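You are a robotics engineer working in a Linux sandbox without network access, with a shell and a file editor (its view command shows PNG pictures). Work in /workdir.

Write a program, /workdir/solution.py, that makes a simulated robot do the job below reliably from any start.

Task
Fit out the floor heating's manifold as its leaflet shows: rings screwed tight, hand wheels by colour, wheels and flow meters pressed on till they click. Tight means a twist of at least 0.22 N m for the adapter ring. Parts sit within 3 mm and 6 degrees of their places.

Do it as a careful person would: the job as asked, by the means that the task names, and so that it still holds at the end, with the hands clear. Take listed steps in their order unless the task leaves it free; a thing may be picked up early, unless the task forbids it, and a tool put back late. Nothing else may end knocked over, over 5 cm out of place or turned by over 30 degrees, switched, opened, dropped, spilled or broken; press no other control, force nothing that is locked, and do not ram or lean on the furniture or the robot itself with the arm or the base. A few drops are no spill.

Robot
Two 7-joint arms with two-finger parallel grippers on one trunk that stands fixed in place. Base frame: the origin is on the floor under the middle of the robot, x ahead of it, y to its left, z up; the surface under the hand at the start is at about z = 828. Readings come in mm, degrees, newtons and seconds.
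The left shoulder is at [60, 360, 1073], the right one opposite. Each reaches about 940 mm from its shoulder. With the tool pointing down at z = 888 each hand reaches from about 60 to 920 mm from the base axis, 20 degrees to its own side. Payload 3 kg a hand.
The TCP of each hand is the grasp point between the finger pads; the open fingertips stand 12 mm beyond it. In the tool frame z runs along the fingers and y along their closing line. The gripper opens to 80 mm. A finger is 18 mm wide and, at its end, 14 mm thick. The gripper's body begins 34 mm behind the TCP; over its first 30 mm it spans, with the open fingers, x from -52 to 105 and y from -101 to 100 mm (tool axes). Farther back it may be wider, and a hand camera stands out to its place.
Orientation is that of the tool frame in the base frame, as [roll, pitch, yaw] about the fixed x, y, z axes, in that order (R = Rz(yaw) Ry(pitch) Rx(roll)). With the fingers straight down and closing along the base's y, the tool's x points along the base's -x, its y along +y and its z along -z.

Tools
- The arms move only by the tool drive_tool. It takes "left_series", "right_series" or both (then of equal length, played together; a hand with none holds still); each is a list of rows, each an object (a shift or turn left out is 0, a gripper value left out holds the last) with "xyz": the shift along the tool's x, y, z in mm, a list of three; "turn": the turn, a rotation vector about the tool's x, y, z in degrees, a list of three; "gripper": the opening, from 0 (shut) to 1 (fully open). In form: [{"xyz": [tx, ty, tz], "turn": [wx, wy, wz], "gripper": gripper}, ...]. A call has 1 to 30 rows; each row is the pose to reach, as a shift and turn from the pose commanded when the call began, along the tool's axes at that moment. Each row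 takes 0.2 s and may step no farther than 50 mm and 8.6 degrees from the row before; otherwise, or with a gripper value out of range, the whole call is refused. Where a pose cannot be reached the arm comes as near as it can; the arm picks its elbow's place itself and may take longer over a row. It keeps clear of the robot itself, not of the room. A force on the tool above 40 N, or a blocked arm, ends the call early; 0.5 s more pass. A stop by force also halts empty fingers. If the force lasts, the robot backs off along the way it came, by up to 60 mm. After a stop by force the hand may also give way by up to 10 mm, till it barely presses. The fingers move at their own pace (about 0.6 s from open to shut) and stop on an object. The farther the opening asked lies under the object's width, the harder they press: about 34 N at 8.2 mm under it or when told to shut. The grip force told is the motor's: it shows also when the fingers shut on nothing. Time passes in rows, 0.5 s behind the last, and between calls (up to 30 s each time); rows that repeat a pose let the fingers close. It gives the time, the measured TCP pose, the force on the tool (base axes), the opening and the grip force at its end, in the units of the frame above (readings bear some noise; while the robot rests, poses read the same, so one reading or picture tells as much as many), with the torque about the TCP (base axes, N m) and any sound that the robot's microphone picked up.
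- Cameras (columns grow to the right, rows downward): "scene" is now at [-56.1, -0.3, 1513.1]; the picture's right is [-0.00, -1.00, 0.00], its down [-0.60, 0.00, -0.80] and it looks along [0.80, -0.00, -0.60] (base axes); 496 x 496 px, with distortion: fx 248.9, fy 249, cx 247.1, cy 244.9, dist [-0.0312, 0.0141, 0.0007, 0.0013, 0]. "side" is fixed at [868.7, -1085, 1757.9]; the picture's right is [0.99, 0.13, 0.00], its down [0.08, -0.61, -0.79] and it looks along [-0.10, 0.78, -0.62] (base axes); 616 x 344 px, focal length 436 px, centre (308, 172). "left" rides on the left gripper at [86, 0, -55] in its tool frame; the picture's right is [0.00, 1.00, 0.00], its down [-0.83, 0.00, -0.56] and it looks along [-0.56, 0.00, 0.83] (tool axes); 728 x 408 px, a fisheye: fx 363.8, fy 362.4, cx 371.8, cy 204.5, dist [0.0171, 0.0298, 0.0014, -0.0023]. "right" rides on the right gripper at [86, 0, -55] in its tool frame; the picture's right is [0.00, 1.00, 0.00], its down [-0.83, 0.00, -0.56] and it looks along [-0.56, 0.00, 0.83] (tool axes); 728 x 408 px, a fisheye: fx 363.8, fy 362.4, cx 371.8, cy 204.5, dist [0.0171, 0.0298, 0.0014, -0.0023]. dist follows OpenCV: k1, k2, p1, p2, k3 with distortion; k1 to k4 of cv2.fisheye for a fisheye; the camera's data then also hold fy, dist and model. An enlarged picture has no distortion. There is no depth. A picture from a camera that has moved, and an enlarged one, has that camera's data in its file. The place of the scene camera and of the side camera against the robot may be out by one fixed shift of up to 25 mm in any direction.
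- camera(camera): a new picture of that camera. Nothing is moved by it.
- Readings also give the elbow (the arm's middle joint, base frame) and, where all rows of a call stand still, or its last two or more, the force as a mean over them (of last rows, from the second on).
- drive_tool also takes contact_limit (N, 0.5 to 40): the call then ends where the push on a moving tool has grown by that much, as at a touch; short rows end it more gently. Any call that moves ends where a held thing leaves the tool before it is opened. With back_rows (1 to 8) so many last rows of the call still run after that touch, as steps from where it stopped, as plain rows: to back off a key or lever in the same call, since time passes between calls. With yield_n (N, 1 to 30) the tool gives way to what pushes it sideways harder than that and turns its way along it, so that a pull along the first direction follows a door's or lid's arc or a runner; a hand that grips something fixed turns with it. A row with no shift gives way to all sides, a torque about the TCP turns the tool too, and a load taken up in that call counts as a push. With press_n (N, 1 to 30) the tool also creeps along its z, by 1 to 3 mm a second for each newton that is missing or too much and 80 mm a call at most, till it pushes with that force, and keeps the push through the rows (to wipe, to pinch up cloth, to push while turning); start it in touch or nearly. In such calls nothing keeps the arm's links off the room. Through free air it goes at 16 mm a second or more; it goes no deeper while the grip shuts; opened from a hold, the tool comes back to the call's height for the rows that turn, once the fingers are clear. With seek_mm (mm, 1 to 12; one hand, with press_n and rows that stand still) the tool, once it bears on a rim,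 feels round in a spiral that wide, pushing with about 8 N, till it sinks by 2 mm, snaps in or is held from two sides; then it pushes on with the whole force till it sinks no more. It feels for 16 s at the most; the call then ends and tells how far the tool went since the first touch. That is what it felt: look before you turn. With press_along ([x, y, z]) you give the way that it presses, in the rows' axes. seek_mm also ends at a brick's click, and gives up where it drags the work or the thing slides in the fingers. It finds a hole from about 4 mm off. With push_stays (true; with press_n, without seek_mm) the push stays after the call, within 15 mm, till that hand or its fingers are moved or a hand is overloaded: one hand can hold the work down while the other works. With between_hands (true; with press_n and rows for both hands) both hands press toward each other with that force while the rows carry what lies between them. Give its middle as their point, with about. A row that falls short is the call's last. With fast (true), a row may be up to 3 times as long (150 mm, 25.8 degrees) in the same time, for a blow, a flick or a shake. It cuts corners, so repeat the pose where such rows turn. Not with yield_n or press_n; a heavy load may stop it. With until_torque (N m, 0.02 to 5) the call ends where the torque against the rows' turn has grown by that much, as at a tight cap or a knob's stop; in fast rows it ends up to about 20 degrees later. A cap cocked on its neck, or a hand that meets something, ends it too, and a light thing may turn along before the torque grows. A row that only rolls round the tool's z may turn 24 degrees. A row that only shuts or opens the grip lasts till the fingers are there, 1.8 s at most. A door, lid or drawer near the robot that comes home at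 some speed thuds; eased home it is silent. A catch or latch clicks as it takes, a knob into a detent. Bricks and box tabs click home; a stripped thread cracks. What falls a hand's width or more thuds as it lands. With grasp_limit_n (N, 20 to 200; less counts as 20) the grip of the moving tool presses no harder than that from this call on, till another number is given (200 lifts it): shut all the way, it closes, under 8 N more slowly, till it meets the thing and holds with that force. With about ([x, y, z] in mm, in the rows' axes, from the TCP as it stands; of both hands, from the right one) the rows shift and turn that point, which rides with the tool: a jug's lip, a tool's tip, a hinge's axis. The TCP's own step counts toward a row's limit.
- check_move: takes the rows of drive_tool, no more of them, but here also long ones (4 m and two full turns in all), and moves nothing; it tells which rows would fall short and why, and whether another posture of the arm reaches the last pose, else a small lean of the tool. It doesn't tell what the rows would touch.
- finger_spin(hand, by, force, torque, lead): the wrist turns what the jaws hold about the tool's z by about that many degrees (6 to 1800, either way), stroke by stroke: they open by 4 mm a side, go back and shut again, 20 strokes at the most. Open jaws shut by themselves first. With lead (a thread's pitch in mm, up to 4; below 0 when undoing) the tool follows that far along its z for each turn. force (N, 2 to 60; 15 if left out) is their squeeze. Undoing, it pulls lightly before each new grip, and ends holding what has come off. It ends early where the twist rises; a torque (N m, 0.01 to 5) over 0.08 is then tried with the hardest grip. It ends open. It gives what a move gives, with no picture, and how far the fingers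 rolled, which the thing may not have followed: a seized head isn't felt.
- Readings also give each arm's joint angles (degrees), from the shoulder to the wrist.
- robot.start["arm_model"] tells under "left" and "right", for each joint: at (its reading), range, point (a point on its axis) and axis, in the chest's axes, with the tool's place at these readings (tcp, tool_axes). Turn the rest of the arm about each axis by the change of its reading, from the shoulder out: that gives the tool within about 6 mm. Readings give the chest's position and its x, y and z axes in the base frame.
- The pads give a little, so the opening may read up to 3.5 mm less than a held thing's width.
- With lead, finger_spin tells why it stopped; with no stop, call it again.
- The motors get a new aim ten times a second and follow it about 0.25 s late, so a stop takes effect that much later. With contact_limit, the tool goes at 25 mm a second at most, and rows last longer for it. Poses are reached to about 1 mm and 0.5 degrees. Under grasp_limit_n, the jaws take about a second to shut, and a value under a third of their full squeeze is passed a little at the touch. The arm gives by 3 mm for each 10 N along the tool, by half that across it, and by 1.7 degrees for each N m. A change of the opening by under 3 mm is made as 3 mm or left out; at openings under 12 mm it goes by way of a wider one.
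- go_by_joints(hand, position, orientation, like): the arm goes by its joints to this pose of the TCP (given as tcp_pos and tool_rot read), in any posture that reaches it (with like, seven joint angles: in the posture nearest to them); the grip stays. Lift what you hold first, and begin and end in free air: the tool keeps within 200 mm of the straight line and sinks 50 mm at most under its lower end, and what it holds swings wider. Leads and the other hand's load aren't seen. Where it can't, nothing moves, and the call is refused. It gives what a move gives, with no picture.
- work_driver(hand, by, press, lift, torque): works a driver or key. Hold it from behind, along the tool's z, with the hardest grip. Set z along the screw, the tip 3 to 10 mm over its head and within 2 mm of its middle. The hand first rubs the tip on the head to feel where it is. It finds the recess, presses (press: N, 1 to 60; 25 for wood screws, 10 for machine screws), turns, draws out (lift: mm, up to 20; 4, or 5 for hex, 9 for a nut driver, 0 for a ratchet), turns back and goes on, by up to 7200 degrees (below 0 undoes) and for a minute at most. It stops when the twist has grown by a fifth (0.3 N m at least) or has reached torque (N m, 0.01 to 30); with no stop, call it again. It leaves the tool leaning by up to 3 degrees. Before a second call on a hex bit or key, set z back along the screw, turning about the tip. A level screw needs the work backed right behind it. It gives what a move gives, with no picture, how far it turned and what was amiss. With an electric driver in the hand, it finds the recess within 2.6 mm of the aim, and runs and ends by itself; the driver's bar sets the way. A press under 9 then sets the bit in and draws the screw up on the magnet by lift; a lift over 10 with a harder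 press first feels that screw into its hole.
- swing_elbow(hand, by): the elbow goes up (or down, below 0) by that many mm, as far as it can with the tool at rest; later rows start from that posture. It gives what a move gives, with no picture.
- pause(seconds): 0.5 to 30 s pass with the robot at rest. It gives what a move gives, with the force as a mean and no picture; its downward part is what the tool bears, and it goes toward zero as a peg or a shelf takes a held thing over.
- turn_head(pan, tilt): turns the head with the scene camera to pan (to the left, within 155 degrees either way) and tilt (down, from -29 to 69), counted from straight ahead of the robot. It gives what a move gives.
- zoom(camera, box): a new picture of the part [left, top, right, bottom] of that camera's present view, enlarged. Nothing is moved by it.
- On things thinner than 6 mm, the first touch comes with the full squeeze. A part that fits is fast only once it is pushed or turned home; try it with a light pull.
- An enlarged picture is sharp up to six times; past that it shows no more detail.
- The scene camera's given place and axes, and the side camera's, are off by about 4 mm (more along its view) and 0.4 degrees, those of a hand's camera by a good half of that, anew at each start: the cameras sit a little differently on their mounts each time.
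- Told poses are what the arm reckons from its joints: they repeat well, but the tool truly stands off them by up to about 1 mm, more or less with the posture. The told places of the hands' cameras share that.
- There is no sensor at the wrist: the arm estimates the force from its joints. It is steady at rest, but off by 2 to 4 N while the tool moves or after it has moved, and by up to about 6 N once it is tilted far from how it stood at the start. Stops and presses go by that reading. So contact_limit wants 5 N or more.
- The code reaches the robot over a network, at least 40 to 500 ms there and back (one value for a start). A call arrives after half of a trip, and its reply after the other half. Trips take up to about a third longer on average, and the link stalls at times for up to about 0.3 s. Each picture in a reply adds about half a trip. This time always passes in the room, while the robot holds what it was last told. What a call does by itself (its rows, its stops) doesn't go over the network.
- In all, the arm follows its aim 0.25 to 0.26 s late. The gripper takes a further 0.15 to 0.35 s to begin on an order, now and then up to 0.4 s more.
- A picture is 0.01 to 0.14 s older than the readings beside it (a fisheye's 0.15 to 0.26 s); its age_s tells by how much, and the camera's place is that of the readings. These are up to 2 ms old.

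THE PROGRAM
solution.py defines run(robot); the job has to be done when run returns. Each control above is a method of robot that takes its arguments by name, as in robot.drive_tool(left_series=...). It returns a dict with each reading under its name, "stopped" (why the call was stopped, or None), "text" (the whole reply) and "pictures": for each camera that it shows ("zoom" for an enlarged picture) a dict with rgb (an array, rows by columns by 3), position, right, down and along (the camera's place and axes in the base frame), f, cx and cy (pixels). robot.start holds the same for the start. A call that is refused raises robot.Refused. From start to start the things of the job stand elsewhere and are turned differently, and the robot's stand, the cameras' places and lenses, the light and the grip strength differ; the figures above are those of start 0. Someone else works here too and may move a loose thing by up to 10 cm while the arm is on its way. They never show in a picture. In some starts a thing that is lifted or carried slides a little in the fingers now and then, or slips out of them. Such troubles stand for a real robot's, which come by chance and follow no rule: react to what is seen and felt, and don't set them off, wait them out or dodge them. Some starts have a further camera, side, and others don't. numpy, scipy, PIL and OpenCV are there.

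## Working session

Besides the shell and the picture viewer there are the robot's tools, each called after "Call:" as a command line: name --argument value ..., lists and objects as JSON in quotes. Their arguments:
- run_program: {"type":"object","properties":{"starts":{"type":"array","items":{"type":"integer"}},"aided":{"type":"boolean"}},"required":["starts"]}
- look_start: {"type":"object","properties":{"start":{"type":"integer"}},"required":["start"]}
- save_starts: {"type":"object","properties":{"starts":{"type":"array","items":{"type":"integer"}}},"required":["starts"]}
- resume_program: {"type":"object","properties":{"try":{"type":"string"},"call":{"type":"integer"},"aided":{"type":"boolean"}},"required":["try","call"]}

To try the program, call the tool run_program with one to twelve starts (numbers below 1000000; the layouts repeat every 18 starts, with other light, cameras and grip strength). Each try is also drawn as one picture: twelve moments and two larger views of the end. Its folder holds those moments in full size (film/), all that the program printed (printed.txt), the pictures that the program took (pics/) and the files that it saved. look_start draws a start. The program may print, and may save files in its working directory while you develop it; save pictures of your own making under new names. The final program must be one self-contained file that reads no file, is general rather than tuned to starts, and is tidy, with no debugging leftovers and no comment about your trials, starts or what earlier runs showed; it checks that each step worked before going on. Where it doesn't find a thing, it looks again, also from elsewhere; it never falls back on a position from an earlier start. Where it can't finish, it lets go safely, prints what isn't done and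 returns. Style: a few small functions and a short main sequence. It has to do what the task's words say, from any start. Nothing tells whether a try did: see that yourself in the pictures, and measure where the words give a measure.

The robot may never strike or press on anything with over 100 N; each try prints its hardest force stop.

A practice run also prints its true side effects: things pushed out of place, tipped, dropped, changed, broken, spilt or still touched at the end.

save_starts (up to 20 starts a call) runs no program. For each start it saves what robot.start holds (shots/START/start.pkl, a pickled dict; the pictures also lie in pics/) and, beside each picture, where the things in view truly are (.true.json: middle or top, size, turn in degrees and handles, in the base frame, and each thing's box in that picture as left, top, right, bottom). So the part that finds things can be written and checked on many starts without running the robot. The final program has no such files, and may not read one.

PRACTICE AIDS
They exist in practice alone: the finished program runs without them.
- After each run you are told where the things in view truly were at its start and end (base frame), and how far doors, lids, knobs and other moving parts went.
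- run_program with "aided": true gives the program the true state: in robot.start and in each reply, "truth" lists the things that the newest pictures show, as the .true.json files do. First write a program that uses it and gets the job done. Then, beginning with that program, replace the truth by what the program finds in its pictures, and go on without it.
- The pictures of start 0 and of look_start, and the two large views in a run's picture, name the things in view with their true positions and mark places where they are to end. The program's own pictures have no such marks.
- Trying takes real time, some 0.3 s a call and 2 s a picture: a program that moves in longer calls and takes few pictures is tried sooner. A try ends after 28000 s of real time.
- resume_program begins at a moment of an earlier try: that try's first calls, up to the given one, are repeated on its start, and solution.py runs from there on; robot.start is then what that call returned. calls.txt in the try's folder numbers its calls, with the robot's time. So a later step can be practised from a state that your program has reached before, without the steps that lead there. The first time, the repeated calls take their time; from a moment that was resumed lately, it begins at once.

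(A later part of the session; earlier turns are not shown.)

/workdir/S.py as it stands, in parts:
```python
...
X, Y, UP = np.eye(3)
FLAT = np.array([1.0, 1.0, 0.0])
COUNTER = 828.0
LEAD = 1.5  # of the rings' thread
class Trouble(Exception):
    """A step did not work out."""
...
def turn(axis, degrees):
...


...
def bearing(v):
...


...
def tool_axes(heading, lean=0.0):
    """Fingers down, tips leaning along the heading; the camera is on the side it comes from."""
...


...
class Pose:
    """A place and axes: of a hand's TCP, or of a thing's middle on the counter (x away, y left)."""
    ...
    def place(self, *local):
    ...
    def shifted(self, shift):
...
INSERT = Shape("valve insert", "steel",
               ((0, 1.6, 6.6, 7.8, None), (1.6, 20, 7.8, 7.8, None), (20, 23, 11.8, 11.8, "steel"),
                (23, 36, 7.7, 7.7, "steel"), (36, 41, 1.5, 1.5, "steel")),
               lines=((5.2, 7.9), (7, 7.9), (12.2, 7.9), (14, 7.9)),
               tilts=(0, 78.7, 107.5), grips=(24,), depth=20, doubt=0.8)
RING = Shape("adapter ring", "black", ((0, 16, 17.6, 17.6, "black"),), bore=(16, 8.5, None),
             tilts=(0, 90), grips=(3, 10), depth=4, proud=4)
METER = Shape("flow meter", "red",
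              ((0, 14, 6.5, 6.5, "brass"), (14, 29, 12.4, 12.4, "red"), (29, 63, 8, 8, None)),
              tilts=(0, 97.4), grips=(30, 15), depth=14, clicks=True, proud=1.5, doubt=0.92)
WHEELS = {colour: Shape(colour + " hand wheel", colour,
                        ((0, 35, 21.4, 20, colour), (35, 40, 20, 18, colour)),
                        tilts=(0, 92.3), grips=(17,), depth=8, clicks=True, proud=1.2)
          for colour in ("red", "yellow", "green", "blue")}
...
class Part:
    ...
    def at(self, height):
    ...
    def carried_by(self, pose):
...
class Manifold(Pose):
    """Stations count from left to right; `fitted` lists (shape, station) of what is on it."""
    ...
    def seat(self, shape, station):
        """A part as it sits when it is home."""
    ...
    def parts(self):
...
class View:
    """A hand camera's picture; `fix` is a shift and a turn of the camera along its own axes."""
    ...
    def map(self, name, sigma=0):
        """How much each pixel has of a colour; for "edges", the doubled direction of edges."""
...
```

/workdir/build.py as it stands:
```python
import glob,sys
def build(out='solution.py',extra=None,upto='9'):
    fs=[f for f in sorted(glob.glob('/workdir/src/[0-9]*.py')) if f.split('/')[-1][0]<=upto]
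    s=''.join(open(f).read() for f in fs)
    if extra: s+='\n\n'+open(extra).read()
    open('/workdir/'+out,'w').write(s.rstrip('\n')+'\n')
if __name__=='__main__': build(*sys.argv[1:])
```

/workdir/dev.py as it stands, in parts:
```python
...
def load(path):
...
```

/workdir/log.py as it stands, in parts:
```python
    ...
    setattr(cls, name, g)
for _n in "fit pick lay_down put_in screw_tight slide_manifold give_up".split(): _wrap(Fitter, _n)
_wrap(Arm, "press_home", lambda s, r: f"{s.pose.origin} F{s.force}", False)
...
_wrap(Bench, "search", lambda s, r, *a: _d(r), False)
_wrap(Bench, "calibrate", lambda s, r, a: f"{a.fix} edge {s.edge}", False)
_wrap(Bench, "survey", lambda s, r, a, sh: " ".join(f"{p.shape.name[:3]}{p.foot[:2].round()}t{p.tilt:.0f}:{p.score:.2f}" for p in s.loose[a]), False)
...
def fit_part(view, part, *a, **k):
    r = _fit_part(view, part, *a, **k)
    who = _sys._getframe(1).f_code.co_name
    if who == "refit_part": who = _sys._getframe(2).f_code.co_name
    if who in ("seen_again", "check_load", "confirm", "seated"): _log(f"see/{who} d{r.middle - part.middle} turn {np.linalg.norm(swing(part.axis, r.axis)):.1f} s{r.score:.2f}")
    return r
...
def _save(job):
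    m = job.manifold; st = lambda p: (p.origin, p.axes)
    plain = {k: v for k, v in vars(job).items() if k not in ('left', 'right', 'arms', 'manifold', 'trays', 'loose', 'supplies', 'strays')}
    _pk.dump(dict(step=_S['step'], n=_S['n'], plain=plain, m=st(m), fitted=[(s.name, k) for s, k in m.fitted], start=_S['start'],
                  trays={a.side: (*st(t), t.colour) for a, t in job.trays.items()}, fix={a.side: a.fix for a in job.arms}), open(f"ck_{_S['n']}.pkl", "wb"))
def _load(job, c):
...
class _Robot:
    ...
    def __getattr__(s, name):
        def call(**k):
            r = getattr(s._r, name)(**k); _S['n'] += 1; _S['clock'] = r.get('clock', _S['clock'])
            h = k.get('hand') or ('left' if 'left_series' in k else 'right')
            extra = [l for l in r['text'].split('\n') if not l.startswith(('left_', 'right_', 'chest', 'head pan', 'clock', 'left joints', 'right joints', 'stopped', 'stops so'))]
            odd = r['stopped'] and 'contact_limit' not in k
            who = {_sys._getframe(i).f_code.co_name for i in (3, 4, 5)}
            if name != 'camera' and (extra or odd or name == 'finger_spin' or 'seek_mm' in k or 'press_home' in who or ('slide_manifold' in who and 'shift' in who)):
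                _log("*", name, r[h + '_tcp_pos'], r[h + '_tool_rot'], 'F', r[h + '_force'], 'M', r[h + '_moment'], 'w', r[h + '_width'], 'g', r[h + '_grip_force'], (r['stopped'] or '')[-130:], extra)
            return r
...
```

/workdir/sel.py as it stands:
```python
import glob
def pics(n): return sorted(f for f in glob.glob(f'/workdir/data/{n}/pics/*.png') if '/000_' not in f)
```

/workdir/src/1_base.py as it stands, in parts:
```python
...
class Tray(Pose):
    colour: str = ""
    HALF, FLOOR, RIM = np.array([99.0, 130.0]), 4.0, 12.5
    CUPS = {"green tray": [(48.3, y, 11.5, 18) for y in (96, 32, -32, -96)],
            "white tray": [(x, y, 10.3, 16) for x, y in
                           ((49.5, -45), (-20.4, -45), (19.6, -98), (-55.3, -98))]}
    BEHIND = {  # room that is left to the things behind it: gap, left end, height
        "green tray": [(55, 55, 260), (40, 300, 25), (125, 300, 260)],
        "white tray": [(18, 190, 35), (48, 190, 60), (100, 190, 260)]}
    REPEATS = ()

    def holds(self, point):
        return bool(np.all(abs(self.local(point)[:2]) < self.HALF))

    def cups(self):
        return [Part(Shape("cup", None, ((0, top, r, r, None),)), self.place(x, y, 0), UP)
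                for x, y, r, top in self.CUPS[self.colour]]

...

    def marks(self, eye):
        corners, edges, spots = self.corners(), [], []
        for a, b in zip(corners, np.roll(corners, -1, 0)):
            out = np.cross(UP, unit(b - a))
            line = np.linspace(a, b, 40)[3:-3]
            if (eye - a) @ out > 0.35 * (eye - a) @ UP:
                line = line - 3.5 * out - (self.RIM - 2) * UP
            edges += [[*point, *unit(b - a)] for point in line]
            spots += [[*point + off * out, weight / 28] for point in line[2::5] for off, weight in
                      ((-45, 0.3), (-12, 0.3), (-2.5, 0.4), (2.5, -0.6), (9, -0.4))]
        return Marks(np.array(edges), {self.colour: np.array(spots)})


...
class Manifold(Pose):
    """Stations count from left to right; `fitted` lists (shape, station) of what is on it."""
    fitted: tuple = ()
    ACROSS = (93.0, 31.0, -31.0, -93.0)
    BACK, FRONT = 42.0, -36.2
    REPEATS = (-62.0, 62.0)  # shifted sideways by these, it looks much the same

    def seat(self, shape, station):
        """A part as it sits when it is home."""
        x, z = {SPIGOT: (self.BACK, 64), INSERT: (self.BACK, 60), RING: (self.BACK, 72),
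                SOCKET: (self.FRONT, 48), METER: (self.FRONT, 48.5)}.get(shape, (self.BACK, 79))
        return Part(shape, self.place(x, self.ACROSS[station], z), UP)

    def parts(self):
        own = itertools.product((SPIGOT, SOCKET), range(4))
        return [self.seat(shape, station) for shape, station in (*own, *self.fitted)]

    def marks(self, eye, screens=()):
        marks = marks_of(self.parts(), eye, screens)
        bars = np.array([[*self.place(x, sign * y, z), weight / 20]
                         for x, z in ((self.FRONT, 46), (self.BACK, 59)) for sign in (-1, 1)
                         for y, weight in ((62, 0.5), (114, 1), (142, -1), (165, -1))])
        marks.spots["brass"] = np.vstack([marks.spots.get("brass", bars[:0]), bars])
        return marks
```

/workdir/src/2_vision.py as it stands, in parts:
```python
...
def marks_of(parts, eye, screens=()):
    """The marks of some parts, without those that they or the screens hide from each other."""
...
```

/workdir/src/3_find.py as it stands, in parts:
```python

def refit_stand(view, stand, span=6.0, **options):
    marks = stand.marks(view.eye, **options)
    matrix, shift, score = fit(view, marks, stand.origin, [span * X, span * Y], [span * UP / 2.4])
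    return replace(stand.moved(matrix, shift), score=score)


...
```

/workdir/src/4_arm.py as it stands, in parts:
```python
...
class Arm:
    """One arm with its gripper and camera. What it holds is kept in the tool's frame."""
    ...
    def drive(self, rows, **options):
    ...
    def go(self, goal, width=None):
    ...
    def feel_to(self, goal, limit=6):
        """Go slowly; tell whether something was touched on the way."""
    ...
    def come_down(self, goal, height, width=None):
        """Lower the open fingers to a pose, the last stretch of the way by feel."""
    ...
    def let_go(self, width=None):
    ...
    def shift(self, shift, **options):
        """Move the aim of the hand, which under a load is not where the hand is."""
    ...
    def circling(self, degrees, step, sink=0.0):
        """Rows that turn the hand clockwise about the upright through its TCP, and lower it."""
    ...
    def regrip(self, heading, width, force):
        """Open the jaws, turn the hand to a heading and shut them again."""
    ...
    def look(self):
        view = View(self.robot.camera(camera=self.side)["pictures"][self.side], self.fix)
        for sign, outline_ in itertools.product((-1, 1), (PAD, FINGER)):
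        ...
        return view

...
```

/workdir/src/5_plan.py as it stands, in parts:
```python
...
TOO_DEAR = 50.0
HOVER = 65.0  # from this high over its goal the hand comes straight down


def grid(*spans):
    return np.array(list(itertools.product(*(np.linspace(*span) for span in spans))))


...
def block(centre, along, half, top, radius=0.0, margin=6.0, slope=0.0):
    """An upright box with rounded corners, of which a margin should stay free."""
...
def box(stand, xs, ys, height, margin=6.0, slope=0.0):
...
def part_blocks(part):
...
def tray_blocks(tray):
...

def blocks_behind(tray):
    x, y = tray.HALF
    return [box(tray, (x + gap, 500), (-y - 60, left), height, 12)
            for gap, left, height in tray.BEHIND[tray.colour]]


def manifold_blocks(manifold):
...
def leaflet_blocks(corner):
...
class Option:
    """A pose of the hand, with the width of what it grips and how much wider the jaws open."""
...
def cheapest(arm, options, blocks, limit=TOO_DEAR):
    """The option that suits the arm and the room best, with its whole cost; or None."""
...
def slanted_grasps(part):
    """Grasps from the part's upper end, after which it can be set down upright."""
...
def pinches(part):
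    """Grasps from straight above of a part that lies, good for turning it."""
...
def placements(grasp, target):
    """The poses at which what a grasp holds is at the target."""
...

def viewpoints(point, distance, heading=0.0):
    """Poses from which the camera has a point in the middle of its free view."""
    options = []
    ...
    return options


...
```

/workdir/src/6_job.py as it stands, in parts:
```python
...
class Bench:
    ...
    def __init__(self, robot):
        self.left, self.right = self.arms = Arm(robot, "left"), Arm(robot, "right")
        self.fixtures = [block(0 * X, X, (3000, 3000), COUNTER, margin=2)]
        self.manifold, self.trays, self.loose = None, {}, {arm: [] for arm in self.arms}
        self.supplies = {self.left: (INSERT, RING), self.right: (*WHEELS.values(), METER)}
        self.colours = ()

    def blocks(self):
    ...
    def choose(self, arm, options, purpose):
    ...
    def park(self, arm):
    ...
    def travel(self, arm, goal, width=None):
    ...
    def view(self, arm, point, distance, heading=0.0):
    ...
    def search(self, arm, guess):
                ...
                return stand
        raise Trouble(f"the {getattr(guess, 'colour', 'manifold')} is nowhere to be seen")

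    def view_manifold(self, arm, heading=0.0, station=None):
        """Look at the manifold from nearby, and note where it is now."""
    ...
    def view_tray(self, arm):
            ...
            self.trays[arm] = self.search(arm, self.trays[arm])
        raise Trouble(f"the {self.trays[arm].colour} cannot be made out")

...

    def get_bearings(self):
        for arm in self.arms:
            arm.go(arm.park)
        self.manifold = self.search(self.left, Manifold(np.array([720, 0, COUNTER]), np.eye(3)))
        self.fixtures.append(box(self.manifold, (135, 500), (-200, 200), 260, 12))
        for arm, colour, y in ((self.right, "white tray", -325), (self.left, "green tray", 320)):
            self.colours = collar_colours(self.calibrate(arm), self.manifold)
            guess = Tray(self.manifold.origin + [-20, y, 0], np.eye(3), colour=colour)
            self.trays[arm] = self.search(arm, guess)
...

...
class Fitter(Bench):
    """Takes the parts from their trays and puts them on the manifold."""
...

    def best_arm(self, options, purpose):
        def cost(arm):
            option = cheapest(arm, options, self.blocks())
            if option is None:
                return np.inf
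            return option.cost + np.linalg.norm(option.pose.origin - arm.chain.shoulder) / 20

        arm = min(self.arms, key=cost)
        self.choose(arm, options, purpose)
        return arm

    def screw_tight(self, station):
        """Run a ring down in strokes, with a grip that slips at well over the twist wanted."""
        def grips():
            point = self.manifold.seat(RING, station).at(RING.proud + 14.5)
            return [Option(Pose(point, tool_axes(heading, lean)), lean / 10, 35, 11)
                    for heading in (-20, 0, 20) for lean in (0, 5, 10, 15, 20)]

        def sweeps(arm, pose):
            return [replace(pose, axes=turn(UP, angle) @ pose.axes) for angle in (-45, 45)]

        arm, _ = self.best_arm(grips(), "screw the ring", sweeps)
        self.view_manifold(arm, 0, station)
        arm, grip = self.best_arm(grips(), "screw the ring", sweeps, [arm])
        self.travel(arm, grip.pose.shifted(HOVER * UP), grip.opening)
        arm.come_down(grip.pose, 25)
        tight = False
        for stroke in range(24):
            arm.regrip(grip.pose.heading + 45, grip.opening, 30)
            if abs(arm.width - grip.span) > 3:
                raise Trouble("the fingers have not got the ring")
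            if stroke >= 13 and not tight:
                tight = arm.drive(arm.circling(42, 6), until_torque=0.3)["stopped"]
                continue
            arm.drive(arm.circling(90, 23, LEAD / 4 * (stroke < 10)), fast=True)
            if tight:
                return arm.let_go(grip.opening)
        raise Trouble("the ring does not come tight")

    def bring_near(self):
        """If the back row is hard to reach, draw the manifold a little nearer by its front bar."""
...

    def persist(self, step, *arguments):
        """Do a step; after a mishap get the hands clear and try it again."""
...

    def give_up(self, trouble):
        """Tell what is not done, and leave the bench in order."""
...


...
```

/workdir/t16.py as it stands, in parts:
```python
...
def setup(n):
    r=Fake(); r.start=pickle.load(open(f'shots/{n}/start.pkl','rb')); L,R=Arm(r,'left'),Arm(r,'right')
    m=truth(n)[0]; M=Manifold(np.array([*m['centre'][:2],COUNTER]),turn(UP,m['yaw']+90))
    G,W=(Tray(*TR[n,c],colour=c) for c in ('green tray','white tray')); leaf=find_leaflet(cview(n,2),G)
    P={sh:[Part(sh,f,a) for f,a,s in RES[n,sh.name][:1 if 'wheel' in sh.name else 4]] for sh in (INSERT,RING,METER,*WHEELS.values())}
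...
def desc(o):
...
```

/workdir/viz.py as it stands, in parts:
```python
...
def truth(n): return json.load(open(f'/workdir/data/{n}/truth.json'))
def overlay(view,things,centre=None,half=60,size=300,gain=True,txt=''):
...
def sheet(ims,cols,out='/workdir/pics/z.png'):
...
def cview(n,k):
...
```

View /workdir/start0/pics/000_scene.png

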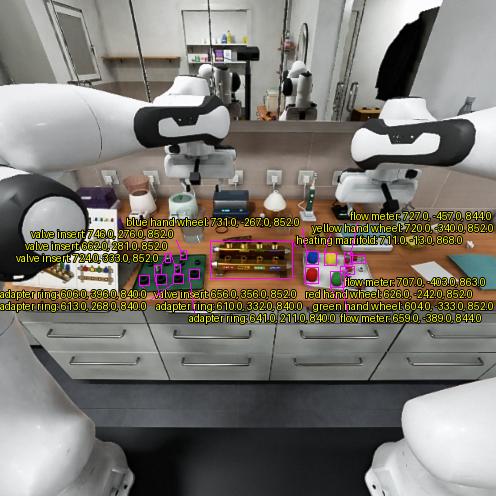

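```bash
cd /workdir && python3 - <<'EOF'
import re
p='src/6_job.py'; s=open(p).read()
a=s.index('    def best_arm(self'); b=s.index('    def persist(self')
s=s[:a]+'''    def best_arm(self, options, purpose):
        """The arm that has the cheapest of its options, the nearer one being preferred."""
        def cost(arm):
            option = cheapest(arm, options(arm), self.blocks())
            if option is None:
                return np.inf
            return option.cost + np.linalg.norm(option.pose.origin - arm.chain.shoulder) / 20

        arm = min(self.arms, key=cost)
        self.choose(arm, options(arm), purpose)
        return arm

    def screw_tight(self, station):
        """Run a ring down in strokes, with a grip that slips at well over the twist wanted."""
        def grips(arm):
            return ring_grips(arm, self.manifold.seat(RING, station), self.blocks())

        arm = self.best_arm(grips, "screw the ring")
        self.view_manifold(arm, 0, station)
        grip, tight = self.choose(arm, grips(arm), "screw the ring"), False
        self.travel(arm, grip.pose.shifted(HOVER * UP), grip.opening)
        arm.come_down(grip.pose, 25)
        for stroke in range(24):
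            arm.regrip(grip.pose.heading + 45, grip.opening, 30)
            if abs(arm.width - grip.span) > 3:
                raise Trouble("the fingers have not got the ring")
            if stroke >= 13 and not tight:
                tight = arm.drive(arm.circling(42, 6), until_torque=0.3)["stopped"]
                continue
            arm.drive(arm.circling(90, 23, LEAD / 4 * (stroke < 10)), fast=True)
            if tight:
                return arm.let_go(grip.opening)
        raise Trouble("the ring does not come tight")

    def bring_near(self, home):
        """If the back row is hard to reach, draw the manifold a little nearer by its front bar."""
        if all(np.linalg.norm((spigot.foot - arm.chain.shoulder) * FLAT) < 890
               for spigot in self.manifold.parts()[:4] for arm in self.arms):
            return
        arm = self.best_arm(lambda _: hooks(self.manifold), "draw the manifold near")
        self.view_manifold(arm)
        pose = self.choose(arm, hooks(self.manifold), "draw the manifold near").pose
        back, pull = -self.manifold.axes[:, 0], 42 - np.linalg.norm(self.manifold.origin - home)
        if pull > 10:
            self.travel(arm, pose.shifted(HOVER * UP), Arm.OPEN)
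            arm.come_down(pose, HOVER)
            arm.feel_to(pose.shifted((pull + 16) * back), 30)
            arm.shift(-12 * back)
            self.manifold = self.manifold.shifted(pull * back)
            arm.go(arm.pose.shifted(HOVER * UP))
            self.view_manifold(arm)

'''+s[b:]
a=s.index('    def give_up(self')
s=s[:a]+'''    def steps(self):
        """The leaflet's steps in their order: a name, a method and its arguments."""
        def fitting(shape, station):
            return f"{shape.name} at station {station + 1}", self.fit, shape, station

        return [*(fitting(shape, k) for shape in (INSERT, RING) for k in (3, 2, 1, 0)),
                *((f"tightening at station {k + 1}", self.screw_tight, k) for k in range(4)),
                *(fitting(WHEELS[colour], k) for k, colour in enumerate(self.colours)),
                *(fitting(METER, k) for k in range(4))]

    def clear_away(self):
        """Lay down whatever is still held, and take the hands away."""
        for arm in self.arms:
            with suppress(Trouble):
                if arm.held:
                    self.persist(self.lay_down, arm)
            with suppress(Trouble):
                self.park(arm)


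def run(robot):
    job, todo = Fitter(robot), [("the whole job",)]
    try:
        job.persist(job.get_bearings)
        todo = job.steps()
        with suppress(Trouble):
            job.persist(job.bring_near, job.manifold.origin)
        while todo:
            job.persist(*todo[0][1:])
            todo.pop(0)
    except Trouble as trouble:
        print(f"Stopped, because {trouble}. Not done: {', '.join(step[0] for step in todo)}.")
    job.clear_away()
'''
s=s.replace('''        self.fixtures = [block(0 * X, X, (3000, 3000), COUNTER, margin=2)]
        self.manifold, self.trays, self.loose = None, {}, {arm: [] for arm in self.arms}
''','''        self.fixtures, self.manifold, self.trays = [], None, {}
        self.loose = {arm: [] for arm in self.arms}
''')
s=s.replace('''    def get_bearings(self):
''','''    def get_bearings(self):
        self.fixtures = [block(0 * X, X, (3000, 3000), COUNTER, margin=2)]
''')
open(p,'w').write(s)

p='src/5_plan.py'; s=open(p).read()
s=s.replace('''def viewpoints(point''','''def ring_grips(arm, ring, blocks):
    """Grips on a ring, each with the cost of turning the hand by 45 degrees either way."""
    point, options = ring.at(RING.proud + 14.5), []
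    for heading, lean in itertools.product((-20, 0, 20), (0, 5, 10, 15, 20)):
        middle, *ends = (Option(Pose(point, tool_axes(heading + turned, lean)), lean / 10, 35, 11)
                         for turned in (0, -45, 45))
        ends = [cheapest(arm, [end], blocks) for end in ends]
        if all(ends):
            options.append(replace(middle, cost=max(end.cost for end in ends)))
    return options


def hooks(manifold):
    """Poses with the open fingers behind the manifold's front bar."""
    heading = bearing(manifold.axes[:, 0])
    return [Option(Pose(manifold.place(Manifold.FRONT + 38, 0, z), tool_axes(heading, lean)),
                   (z - 40) / 4, Arm.OPEN) for z in (40, 44, 48) for lean in (0, 7, 14)]


def viewpoints(point''')
open(p,'w').write(s)

p='log.py'; s=open(p).read()
s=s.replace('"fit pick lay_down put_in screw_tight slide_manifold give_up"','"fit pick lay_down put_in screw_tight bring_near"')
s=s.replace('f"{a.fix} edge {s.edge}"','f"{a.fix}"')
s=s.replace('("seen_again", "check_load", "confirm", "seated")','("pick", "check_load", "confirm", "check_aim")')
s=s.replace("('slide_manifold' in who and 'shift' in who)","('bring_near' in who and ('shift' in who or 'feel_to' in who)) or 'until_torque' in k")
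open(p,'w').write(s)
EOF
cat > t17.py <<'EOF'
from t16 import *
for n in map(int,sys.argv[1:]):
    t=time.time(); L,R,M,G,W,leaf,P=setup(n)
    fix=[block(np.zeros(3),X,(2000,2000),COUNTER,margin=2),box(M,(135,500),(-200,200),260,12),*blocks_behind(G),*blocks_behind(W),*leaflet_blocks(leaf)]
    def room(): return np.array([*fix,*tray_blocks(G),*tray_blocks(W),*manifold_blocks(M),*(b for ps in P.values() for p in ps for b in part_blocks(p))])
    far=max(np.linalg.norm((s.foot-a.chain.shoulder)*FLAT) for s in M.parts()[:4] for a in (L,R))
    line=f'{n} far{far:.0f} '
    if far>=890:
        os_=[cheapest(a,hooks(M),room()) for a in (L,R)]
        line+='hook '+' '.join(f'{o.cost:.1f}/{o.pose.lean:.0f}' if o else '-' for o in os_)
        M=M.shifted(-42*M.axes[:,0])
    for arm,sh,st in [(L,s,k) for s in (INSERT,RING) for k in (3,2,1,0)]+[(R,w,k) for k,w in enumerate(WHEELS.values())]+[(R,METER,k) for k in range(4)]:
        B=room(); cache={}; opts=[]
        if sh is WHEELS['red']:
            line+=' screw'
            for k in range(4):
                os_=[cheapest(a,ring_grips(a,M.seat(RING,k),B),B) for a in (L,R)]
                line+=' '+','.join(f'{o.cost:.0f}/{o.pose.lean:.0f}' if o else '-' for o in os_)
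            line+=' |'
        for p in P[sh]:
            for g in slanted_grasps(p):
                key=tuple(np.round(np.r_[g.held.axis*20,g.held.foot/4]))
                if key not in cache: cache[key]=cheapest(arm,placements(g,M.seat(sh,st)),B)
                if cache[key]: g.cost+=cache[key].cost; g.p=p; opts.append(g)
        g=cheapest(arm,opts,B)
        pin=cheapest(arm,[o for p in P[sh] if p.tilt>30 for o in pinches(p)],B,g.cost-10 if g else TOO_DEAR)
        if pin: g=pin; line+=' pinch'
        line+=' '+desc(g)
        p=min(P[sh],key=lambda p:np.linalg.norm(p.foot-g.held.carried_by(g.pose).foot)) if g else P[sh][0]
        P[sh].remove(p); M=replace(M,fitted=M.fitted+((sh,st),))
        if st==(0 if arm is L else 3): line+=' |'
    print(line,round(time.time()-t),flush=True)
EOF
(python3 t17.py 2 8 12 14 16 9 10 15 0 > o1.txt 2>&1 & sleep 3; python3 t17.py 1 3 4 5 6 7 11 13 17 > o2.txt 2>&1; wait); cat o1.txt o2.txt
```

```text
2 far930 hook 6.2/14 0.0/0 4.8(h-12,s36) 2.6(h-12,s24) 1.2(h-12,s12) 1.5(h60,s12) | 6.1(h-0,s36) 1.4(h-0,s24) 0.6(h-72,s12) 5.7(h60,s12) | screw 1/5,2/10 4/20,0/0 -,0/0 -,0/0 | 0.4(h24,s12) 0.0(h-0,s-0) 0.1(h-24,s-0) 0.1(h-24,s-0) | 0.9(h-0,s12) 0.9(h-12,s12) 0.9(h-12,s12) pinch 14.9(h-18,s-180) | 17
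8 far951 hook 0.1/7 - 1.2(h-0,s12) 1.3(h-0,s12) 1.4(h48,s12) 3.1(h96,s12) | 0.3(h-0,s12) 0.3(h-0,s12) 0.3(h72,s-0) 0.3(h-72,s-0) | screw 1/0,- 0/0,- 1/5,- 3/20,2/10 | 6.3(h120,s-45) 3.2(h-24,s36) 1.4(h12,s24) 0.4(h12,s12) | 2.0(h-0,s24) 9.9(h-130,s45) 14.7(h101,s45) pinch 15.1(h-57,s-97) | 16
12 far897 hook 0.3/7 0.1/7 2.6(h-0,s24) 1.2(h-0,s12) 1.3(h-0,s12) 1.3(h12,s12) | 1.4(h-0,s24) 0.4(h-0,s12) 0.6(h-72,s12) 0.3(h72,s-0) | screw 0/0,- 1/5,3/15 4/20,1/0 -,0/0 | 1.4(h24,s24) 0.4(h24,s12) 0.4(h-0,s12) 0.1(h-0,s-0) | 0.9(h-0,s12) 0.9(h-0,s12) 0.9(h-0,s12) pinch 10.7(h2,s180) | 19
14 far945 hook - 0.1/7 6.6(h-24,s45) 3.3(h-0,s24) 2.6(h-12,s24) 1.3(h-0,s12) | 7.2(h-96,s-45) 2.0(h-12,s24) 1.6(h-72,s24) 5.4(h24,s12) | screw 2/10,- -,2/10 -,1/0 -,0/0 | 1.4(h-0,s24) 0.5(h-36,s12) 0.3(h-0,s-0) 0.1(h-0,s-0) | 0.9(h-12,s12) pinch 1.4(h11,s-97) pinch 5.4(h16,s-97) pinch 5.8(h15,s-97) | 15
16 far943 hook 0.0/0 - 1.2(h-0,s12) 1.3(h-0,s12) 1.3(h-0,s12) 1.4(h-36,s12) | 0.3(h-0,s12) 0.0(h-0,s-0) 0.3(h-72,s-0) 0.5(h96,s-0) | screw 0/0,- 0/0,- 0/0,4/20 1/10,1/5 | 5.7(h84,s-45) 1.7(h-60,s24) 0.4(h-0,s12) 0.4(h24,s12) | 2.0(h-0,s24) 0.9(h-0,s12) 0.9(h-0,s12) pinch 12.9(h-77,s97) | 17
9 far889  4.8(h-12,s36) 2.6(h-12,s24) 1.2(h-12,s12) 1.3(h-12,s12) | 5.5(h-36,s-45) 1.4(h-0,s24) 0.5(h-60,s12) 0.2(h-60,s-0) | screw 3/15,3/15 35/20,3/15 -,3/15 -,3/15 | 0.4(h-12,s12) 0.4(h-24,s12) 0.5(h-24,s12) 0.4(h-0,s12) | 0.9(h-12,s12) pinch 8.1(h6,s-97) pinch 9.8(h5,s180) pinch 10.9(h-88,s97) | 14
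10 far870  2.6(h-12,s24) 1.3(h-0,s12) 1.3(h-12,s12) 1.3(h-0,s12) | 1.4(h-0,s24) 0.5(h24,s12) 0.7(h72,s12) 1.3(h-24,s-0) | screw 3/15,3/15 3/15,3/15 -,3/15 -,3/15 | 0.4(h-24,s12) 0.4(h12,s12) 0.4(h-24,s12) 0.5(h24,s12) | 0.9(h-0,s12) 0.9(h-12,s12) 0.9(h-12,s12) pinch 7.8(h-74,s97) | 18
15 far865  2.6(h-12,s24) 1.3(h-12,s12) 1.3(h-0,s12) 1.3(h36,s12) | 1.4(h-12,s24) 0.3(h-0,s12) 0.2(h-60,s-0) 0.2(h-60,s-0) | screw 3/15,3/15 3/15,3/15 38/20,3/15 -,3/15 | 0.1(h-24,s-0) 0.4(h-0,s12) 0.5(h36,s-0) 0.4(h-0,s-0) | 0.9(h-0,s12) 10.6(h-175,s51) pinch 7.9(h59,s97) 13.7(h96,s45) | 14
0 far834  1.3(h-0,s12) 1.3(h-0,s12) 1.3(h-0,s12) 1.3(h36,s12) | 0.3(h-0,s12) 0.4(h-0,s12) 0.2(h-48,s-0) 0.3(h72,s-0) | screw 32/20,31/20 3/15,2/15 3/15,2/15 -,2/15 | 0.3(h12,s12) 0.5(h36,s12) 0.4(h-0,s12) 0.4(h-0,s12) | 0.9(h-0,s12) 10.3(h76,s51) pinch 7.7(h22,s180) pinch 9.4(h67,s-97) | 15
1 far834  1.2(h-0,s12) 1.2(h-0,s12) 1.3(h-0,s12) 1.3(h-0,s12) | 0.3(h-0,s12) 0.0(h-0,s-0) 0.2(h-60,s-0) 0.3(h72,s-0) | screw 3/15,- 3/15,3/15 3/15,3/15 3/15,3/15 | 0.4(h24,s12) 1.0(h72,s12) 0.4(h-0,s12) 0.4(h24,s12) | 0.9(h-0,s12) pinch 3.7(h14,s97) 14.9(h99,s51) 16.1(h-117,s45) | 15
3 far833  1.3(h-0,s12) 1.2(h-12,s12) 1.3(h-0,s12) 1.3(h-12,s12) | 0.4(h-12,s12) 0.3(h-0,s12) 0.2(h-0,s-0) 0.4(h72,s-0) | screw 38/20,34/20 3/15,3/15 3/15,3/15 -,3/15 | 0.4(h-12,s12) 0.5(h-36,s12) 0.4(h24,s12) 0.4(h-0,s12) | 0.9(h-0,s12) 0.9(h-0,s12) 8.0(h-150,s45) pinch 7.7(h82,s97) | 15
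4 far863  1.2(h-0,s12) 1.3(h-0,s12) 1.3(h-0,s12) 1.3(h-24,s12) | 0.0(h-0,s-0) 0.0(h-0,s-0) 0.2(h-60,s-0) 1.1(h60,s12) | screw 13/20,- 2/15,27/20 2/15,3/15 3/15,2/15 | 1.4(h-0,s24) 0.4(h-0,s12) 0.4(h12,s12) 0.4(h12,s12) | pinch 0.4(h-36,s-97) pinch 5.5(h58,s97) pinch 14.2(h11,s97) pinch 9.6(h-7,s180) | 14
5 far860  1.2(h-0,s12) 1.3(h-0,s12) 1.3(h-0,s12) 1.2(h-0,s12) | 0.0(h24,s-0) 0.0(h-0,s-0) 0.2(h-48,s-0) 0.3(h72,s-0) | screw 4/20,- 3/15,20/20 3/15,3/15 3/15,3/15 | 1.4(h36,s24) 0.7(h60,s12) 0.4(h-0,s12) 0.4(h12,s12) | 0.9(h-0,s12) 1.0(h-12,s12) 10.4(h-146,s51) pinch 5.7(h74,s-97) | 16
6 far869  1.2(h-0,s12) 1.3(h-0,s12) 1.3(h-0,s12) 1.4(h48,s12) | 0.0(h-0,s-0) 0.0(h-0,s-0) 0.3(h72,s-0) 0.3(h-72,s-0) | screw 3/15,- 3/15,- 3/15,3/15 3/15,3/15 | 1.4(h12,s24) 0.5(h-24,s12) 0.4(h-12,s12) 0.4(h12,s12) | 0.9(h-0,s12) 1.0(h-12,s12) 11.9(h-130,s51) pinch 6.1(h73,s97) | 16
7 far770  1.3(h-0,s12) 1.2(h-0,s12) 1.3(h-0,s12) 1.3(h-12,s12) | 0.1(h-36,s-0) 0.0(h-0,s-0) 0.3(h-72,s-0) 0.3(h-60,s-0) | screw 6/20,6/20 6/20,6/20 6/20,6/20 6/20,6/20 | 0.0(h24,s-0) 0.6(h-24,s12) 0.4(h-0,s12) 0.5(h36,s12) | 0.9(h-0,s12) 0.9(h-0,s12) 0.9(h-0,s12) pinch 16.9(h84,s97) | 19
11 far822  1.3(h-12,s12) 1.3(h-0,s12) 1.3(h-12,s12) 1.3(h12,s12) | 0.4(h24,s12) 0.0(h-0,s-0) 0.1(h-48,s-0) 0.4(h72,s-0) | screw 3/15,2/15 3/15,2/15 3/15,2/15 24/20,2/15 | 0.0(h-0,s-0) 0.5(h-36,s12) 0.6(h-60,s12) 0.4(h12,s12) | 0.9(h-12,s12) 0.9(h-12,s12) 0.9(h-0,s12) 8.1(h-151,s45) | 18
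13 far857  1.2(h-0,s12) 1.3(h-0,s12) 1.3(h-0,s12) 33.0(h-120,s-51) | 0.0(h-0,s-0) 0.0(h12,s-0) 0.2(h-60,s-0) 1.4(h96,s12) | screw 3/15,- 3/15,35/20 3/15,3/15 3/15,3/15 | 1.4(h24,s24) 1.4(h60,s12) 0.4(h12,s12) 0.4(h12,s12) | 0.9(h-0,s12) 0.9(h-0,s12) 0.9(h12,s12) pinch 3.2(h-40,s-180) | 18
17 far852  1.2(h-0,s12) 1.3(h-0,s12) 1.3(h-0,s12) 1.5(h-36,s12) | 0.0(h-0,s-0) 0.0(h-0,s-0) 0.3(h-72,s-0) 1.2(h84,s-0) | screw 7/20,- 6/20,6/20 6/20,6/20 6/20,6/20 | 1.4(h12,s24) 0.9(h-60,s12) 0.4(h-12,s12) 0.4(h12,s12) | 0.9(h-0,s12) 0.9(h-0,s12) 10.1(h-30,s51) pinch 3.0(h-9,s-180) | 16
```

```bash
cd /workdir && ls data/0 shots/0 | head -40; python3 - <<'EOF'
from viz import *
ims=[]
for n in range(18):
    m=truth(n)[0]; M=Manifold(np.array([*m['centre'][:2],COUNTER]),turn(UP,m['yaw']+90))
    v=cview(n,4)
    pts=np.array([M.place(x,y,0) for x in (135,) for y in range(-200,201,10)]+[M.place(x,y,0) for x in range(135,300,10) for y in (-200,200)])
    ims.append(overlay(v,[pts],size=500,txt=str(n)))
sheet(ims[:12],3)
EOF
```

```text
data/0:
calls.txt
film
film.png
pics
printed.txt
solution.py
truth.json

shots/0:
pics
start.pkl
```

View /workdir/pics/z.png

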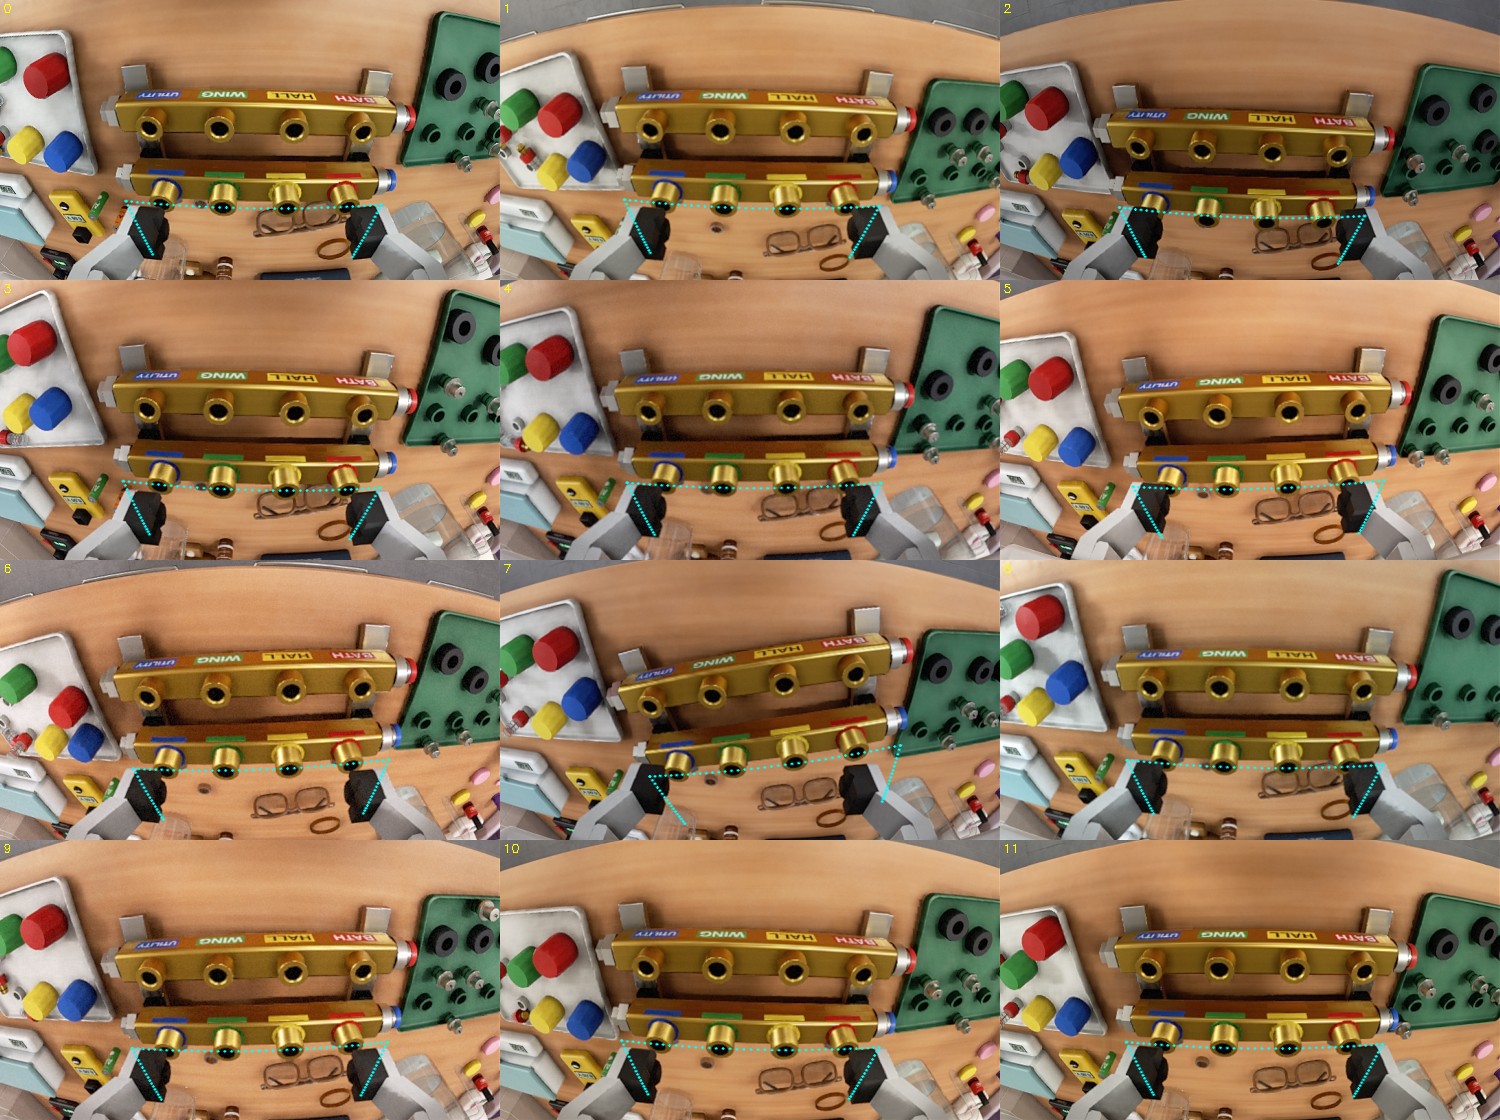

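```bash
cd /workdir && python3 - <<'EOF'
from viz import *
ims=[]
for n in (0,2,6,7,9,13):
    m=truth(n)[0]; M=Manifold(np.array([*m['centre'][:2],COUNTER]),turn(UP,m['yaw']+90))
    p=pickle.load(open(f'shots/{n}/start.pkl','rb'))['pictures']
    v=View(p['left'])
    pts=np.array([M.place(x,y,0) for x in (135,185,235,285) for y in range(-200,201,20)])
    im=overlay(v,[pts],size=728,txt='')[::-1,::-1].copy(); cv2.putText(im,str(n),(3,14),0,.5,(255,255,0))
    ims.append(im)
sheet(ims,2)
EOF
```

```text
(no output)
```

View /workdir/pics/z.png

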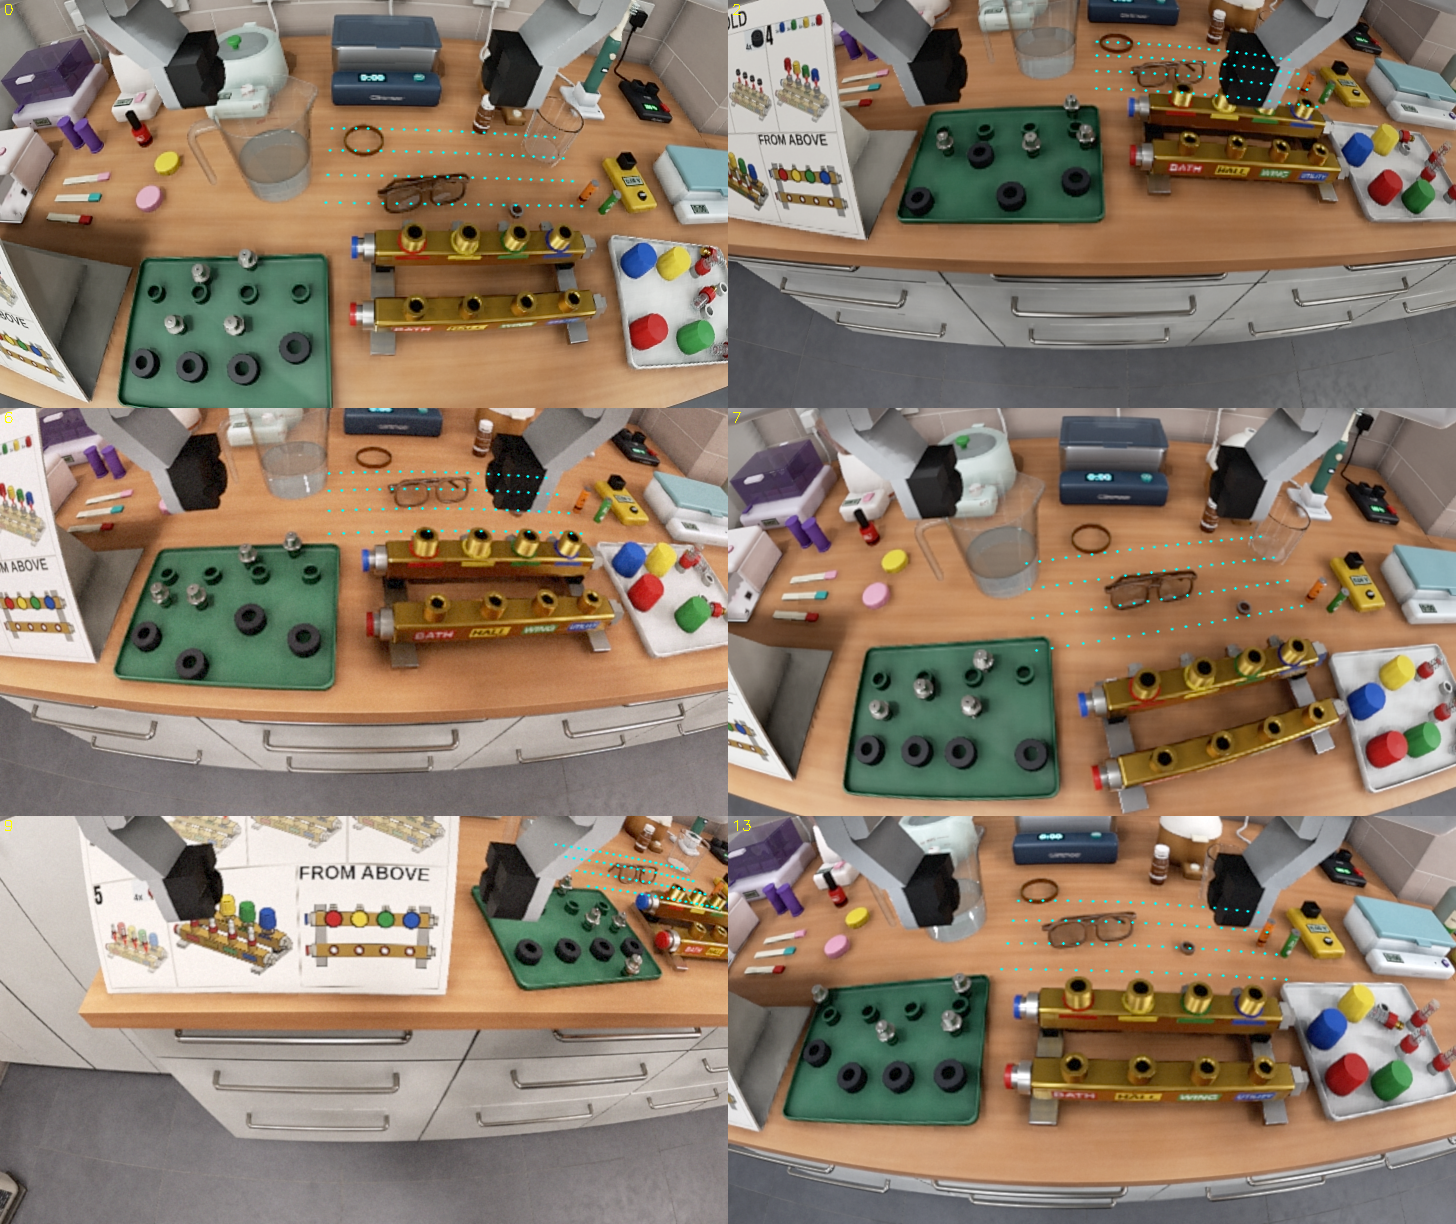

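```bash
cd /workdir && python3 - <<'EOF'
def sub(p,*pairs):
    s=open(p).read()
    for a,b in pairs:
        assert a in s,(p,a)
        s=s.replace(a,b)
    open(p,'w').write(s)
sub('src/1_base.py',
('''    colour: str = ""
    HALF''','''    name: str = ""
    HALF'''),
('''    BEHIND = {  # room that is left to the things behind it: gap, left end, height
        "green tray": [(55, 55, 260), (40, 300, 25), (125, 300, 260)],
        "white tray": [(18, 190, 35), (48, 190, 60), (100, 190, 260)]}
''',''),
('self.CUPS[self.colour]','self.CUPS[self.name]'),
('{self.colour: np.array(spots)}','{self.name: np.array(spots)}'),
('''    fitted: tuple = ()
''','''    fitted: tuple = ()
    name = "manifold"
'''),
('''    def marks(self, eye, screens=()):
        marks = marks_of(self.parts(), eye, screens)''','''    def marks(self, eye):
        marks = marks_of(self.parts(), eye)'''))
sub('src/2_vision.py',
('''def refit_stand(view, stand, span=6.0, **options):
    marks = stand.marks(view.eye, **options)''','''def refit_stand(view, stand, span=6.0):
    marks = stand.marks(view.eye)''')) if 'def refit_stand' in open('src/2_vision.py').read() else sub('src/3_find.py',
('''def refit_stand(view, stand, span=6.0, **options):
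    marks = stand.marks(view.eye, **options)''','''def refit_stand(view, stand, span=6.0):
    marks = stand.marks(view.eye)'''))
sub('src/5_plan.py',
('''def blocks_behind(tray):
    x, y = tray.HALF
    return [box(tray, (x + gap, 500), (-y - 60, left), height, 12)
            for gap, left, height in tray.BEHIND[tray.colour]]
''','''def blocks_behind(stand):
    return [box(stand, (near, 500), (-195, left), height, 12)
            for near, left, height in BEHIND[stand.name]]
'''),
('''HOVER = 65.0  # from this high over its goal the hand comes straight down
''','''HOVER = 65.0  # from this high over its goal the hand comes straight down
BEHIND = {  # room that is left to other things: from how far back, how far to the left, how high
    "manifold": [(100, 200, 50), (185, 200, 260)],
    "green tray": [(154, 55, 260), (139, 300, 25), (224, 300, 260)],
    "white tray": [(117, 190, 35), (147, 190, 60), (199, 190, 260)]}
'''))
sub('src/6_job.py',
("{getattr(guess, 'colour', 'manifold')}","{guess.name}"),
("{self.trays[arm].colour}","{self.trays[arm].name}"),
("self.fixtures.append(box(self.manifold, (135, 500), (-200, 200), 260, 12))","self.fixtures += blocks_behind(self.manifold)"),
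("for arm, colour, y in","for arm, name, y in"),
("colour=colour)","name=name)"))
sub('log.py',("t.colour","t.name"),("colour=col","name=col"))
sub('t16.py',("colour=c)","name=c)"))
sub('t17.py',("box(M,(135,500),(-200,200),260,12)","*blocks_behind(M)"))
EOF
python3 t17.py 0 7 9 10 4 13 2>&1 | sed 's/.*screw/screw/' | cut -d'|' -f1; python3 build.py solution.py log.py; cat opt.json; python3 -m pyflakes solution.py 2>&1 | head
```

```text
screw 4/20,3/20 0/0,0/0 1/5,0/0 -,0/0 
screw 0/0,0/0 0/0,0/0 0/0,0/0 0/0,0/0 
screw 0/0,1/5 2/10,0/0 -,0/0 -,0/0 
screw 0/0,1/5 1/5,0/0 -,0/0 -,0/0 
screw 1/5,- 0/0,4/20 0/0,0/0 0/0,0/0 
screw 0/0,- 0/0,3/15 0/0,0/0 0/0,0/0 
{}
python3.13: No module named pyflakes
```

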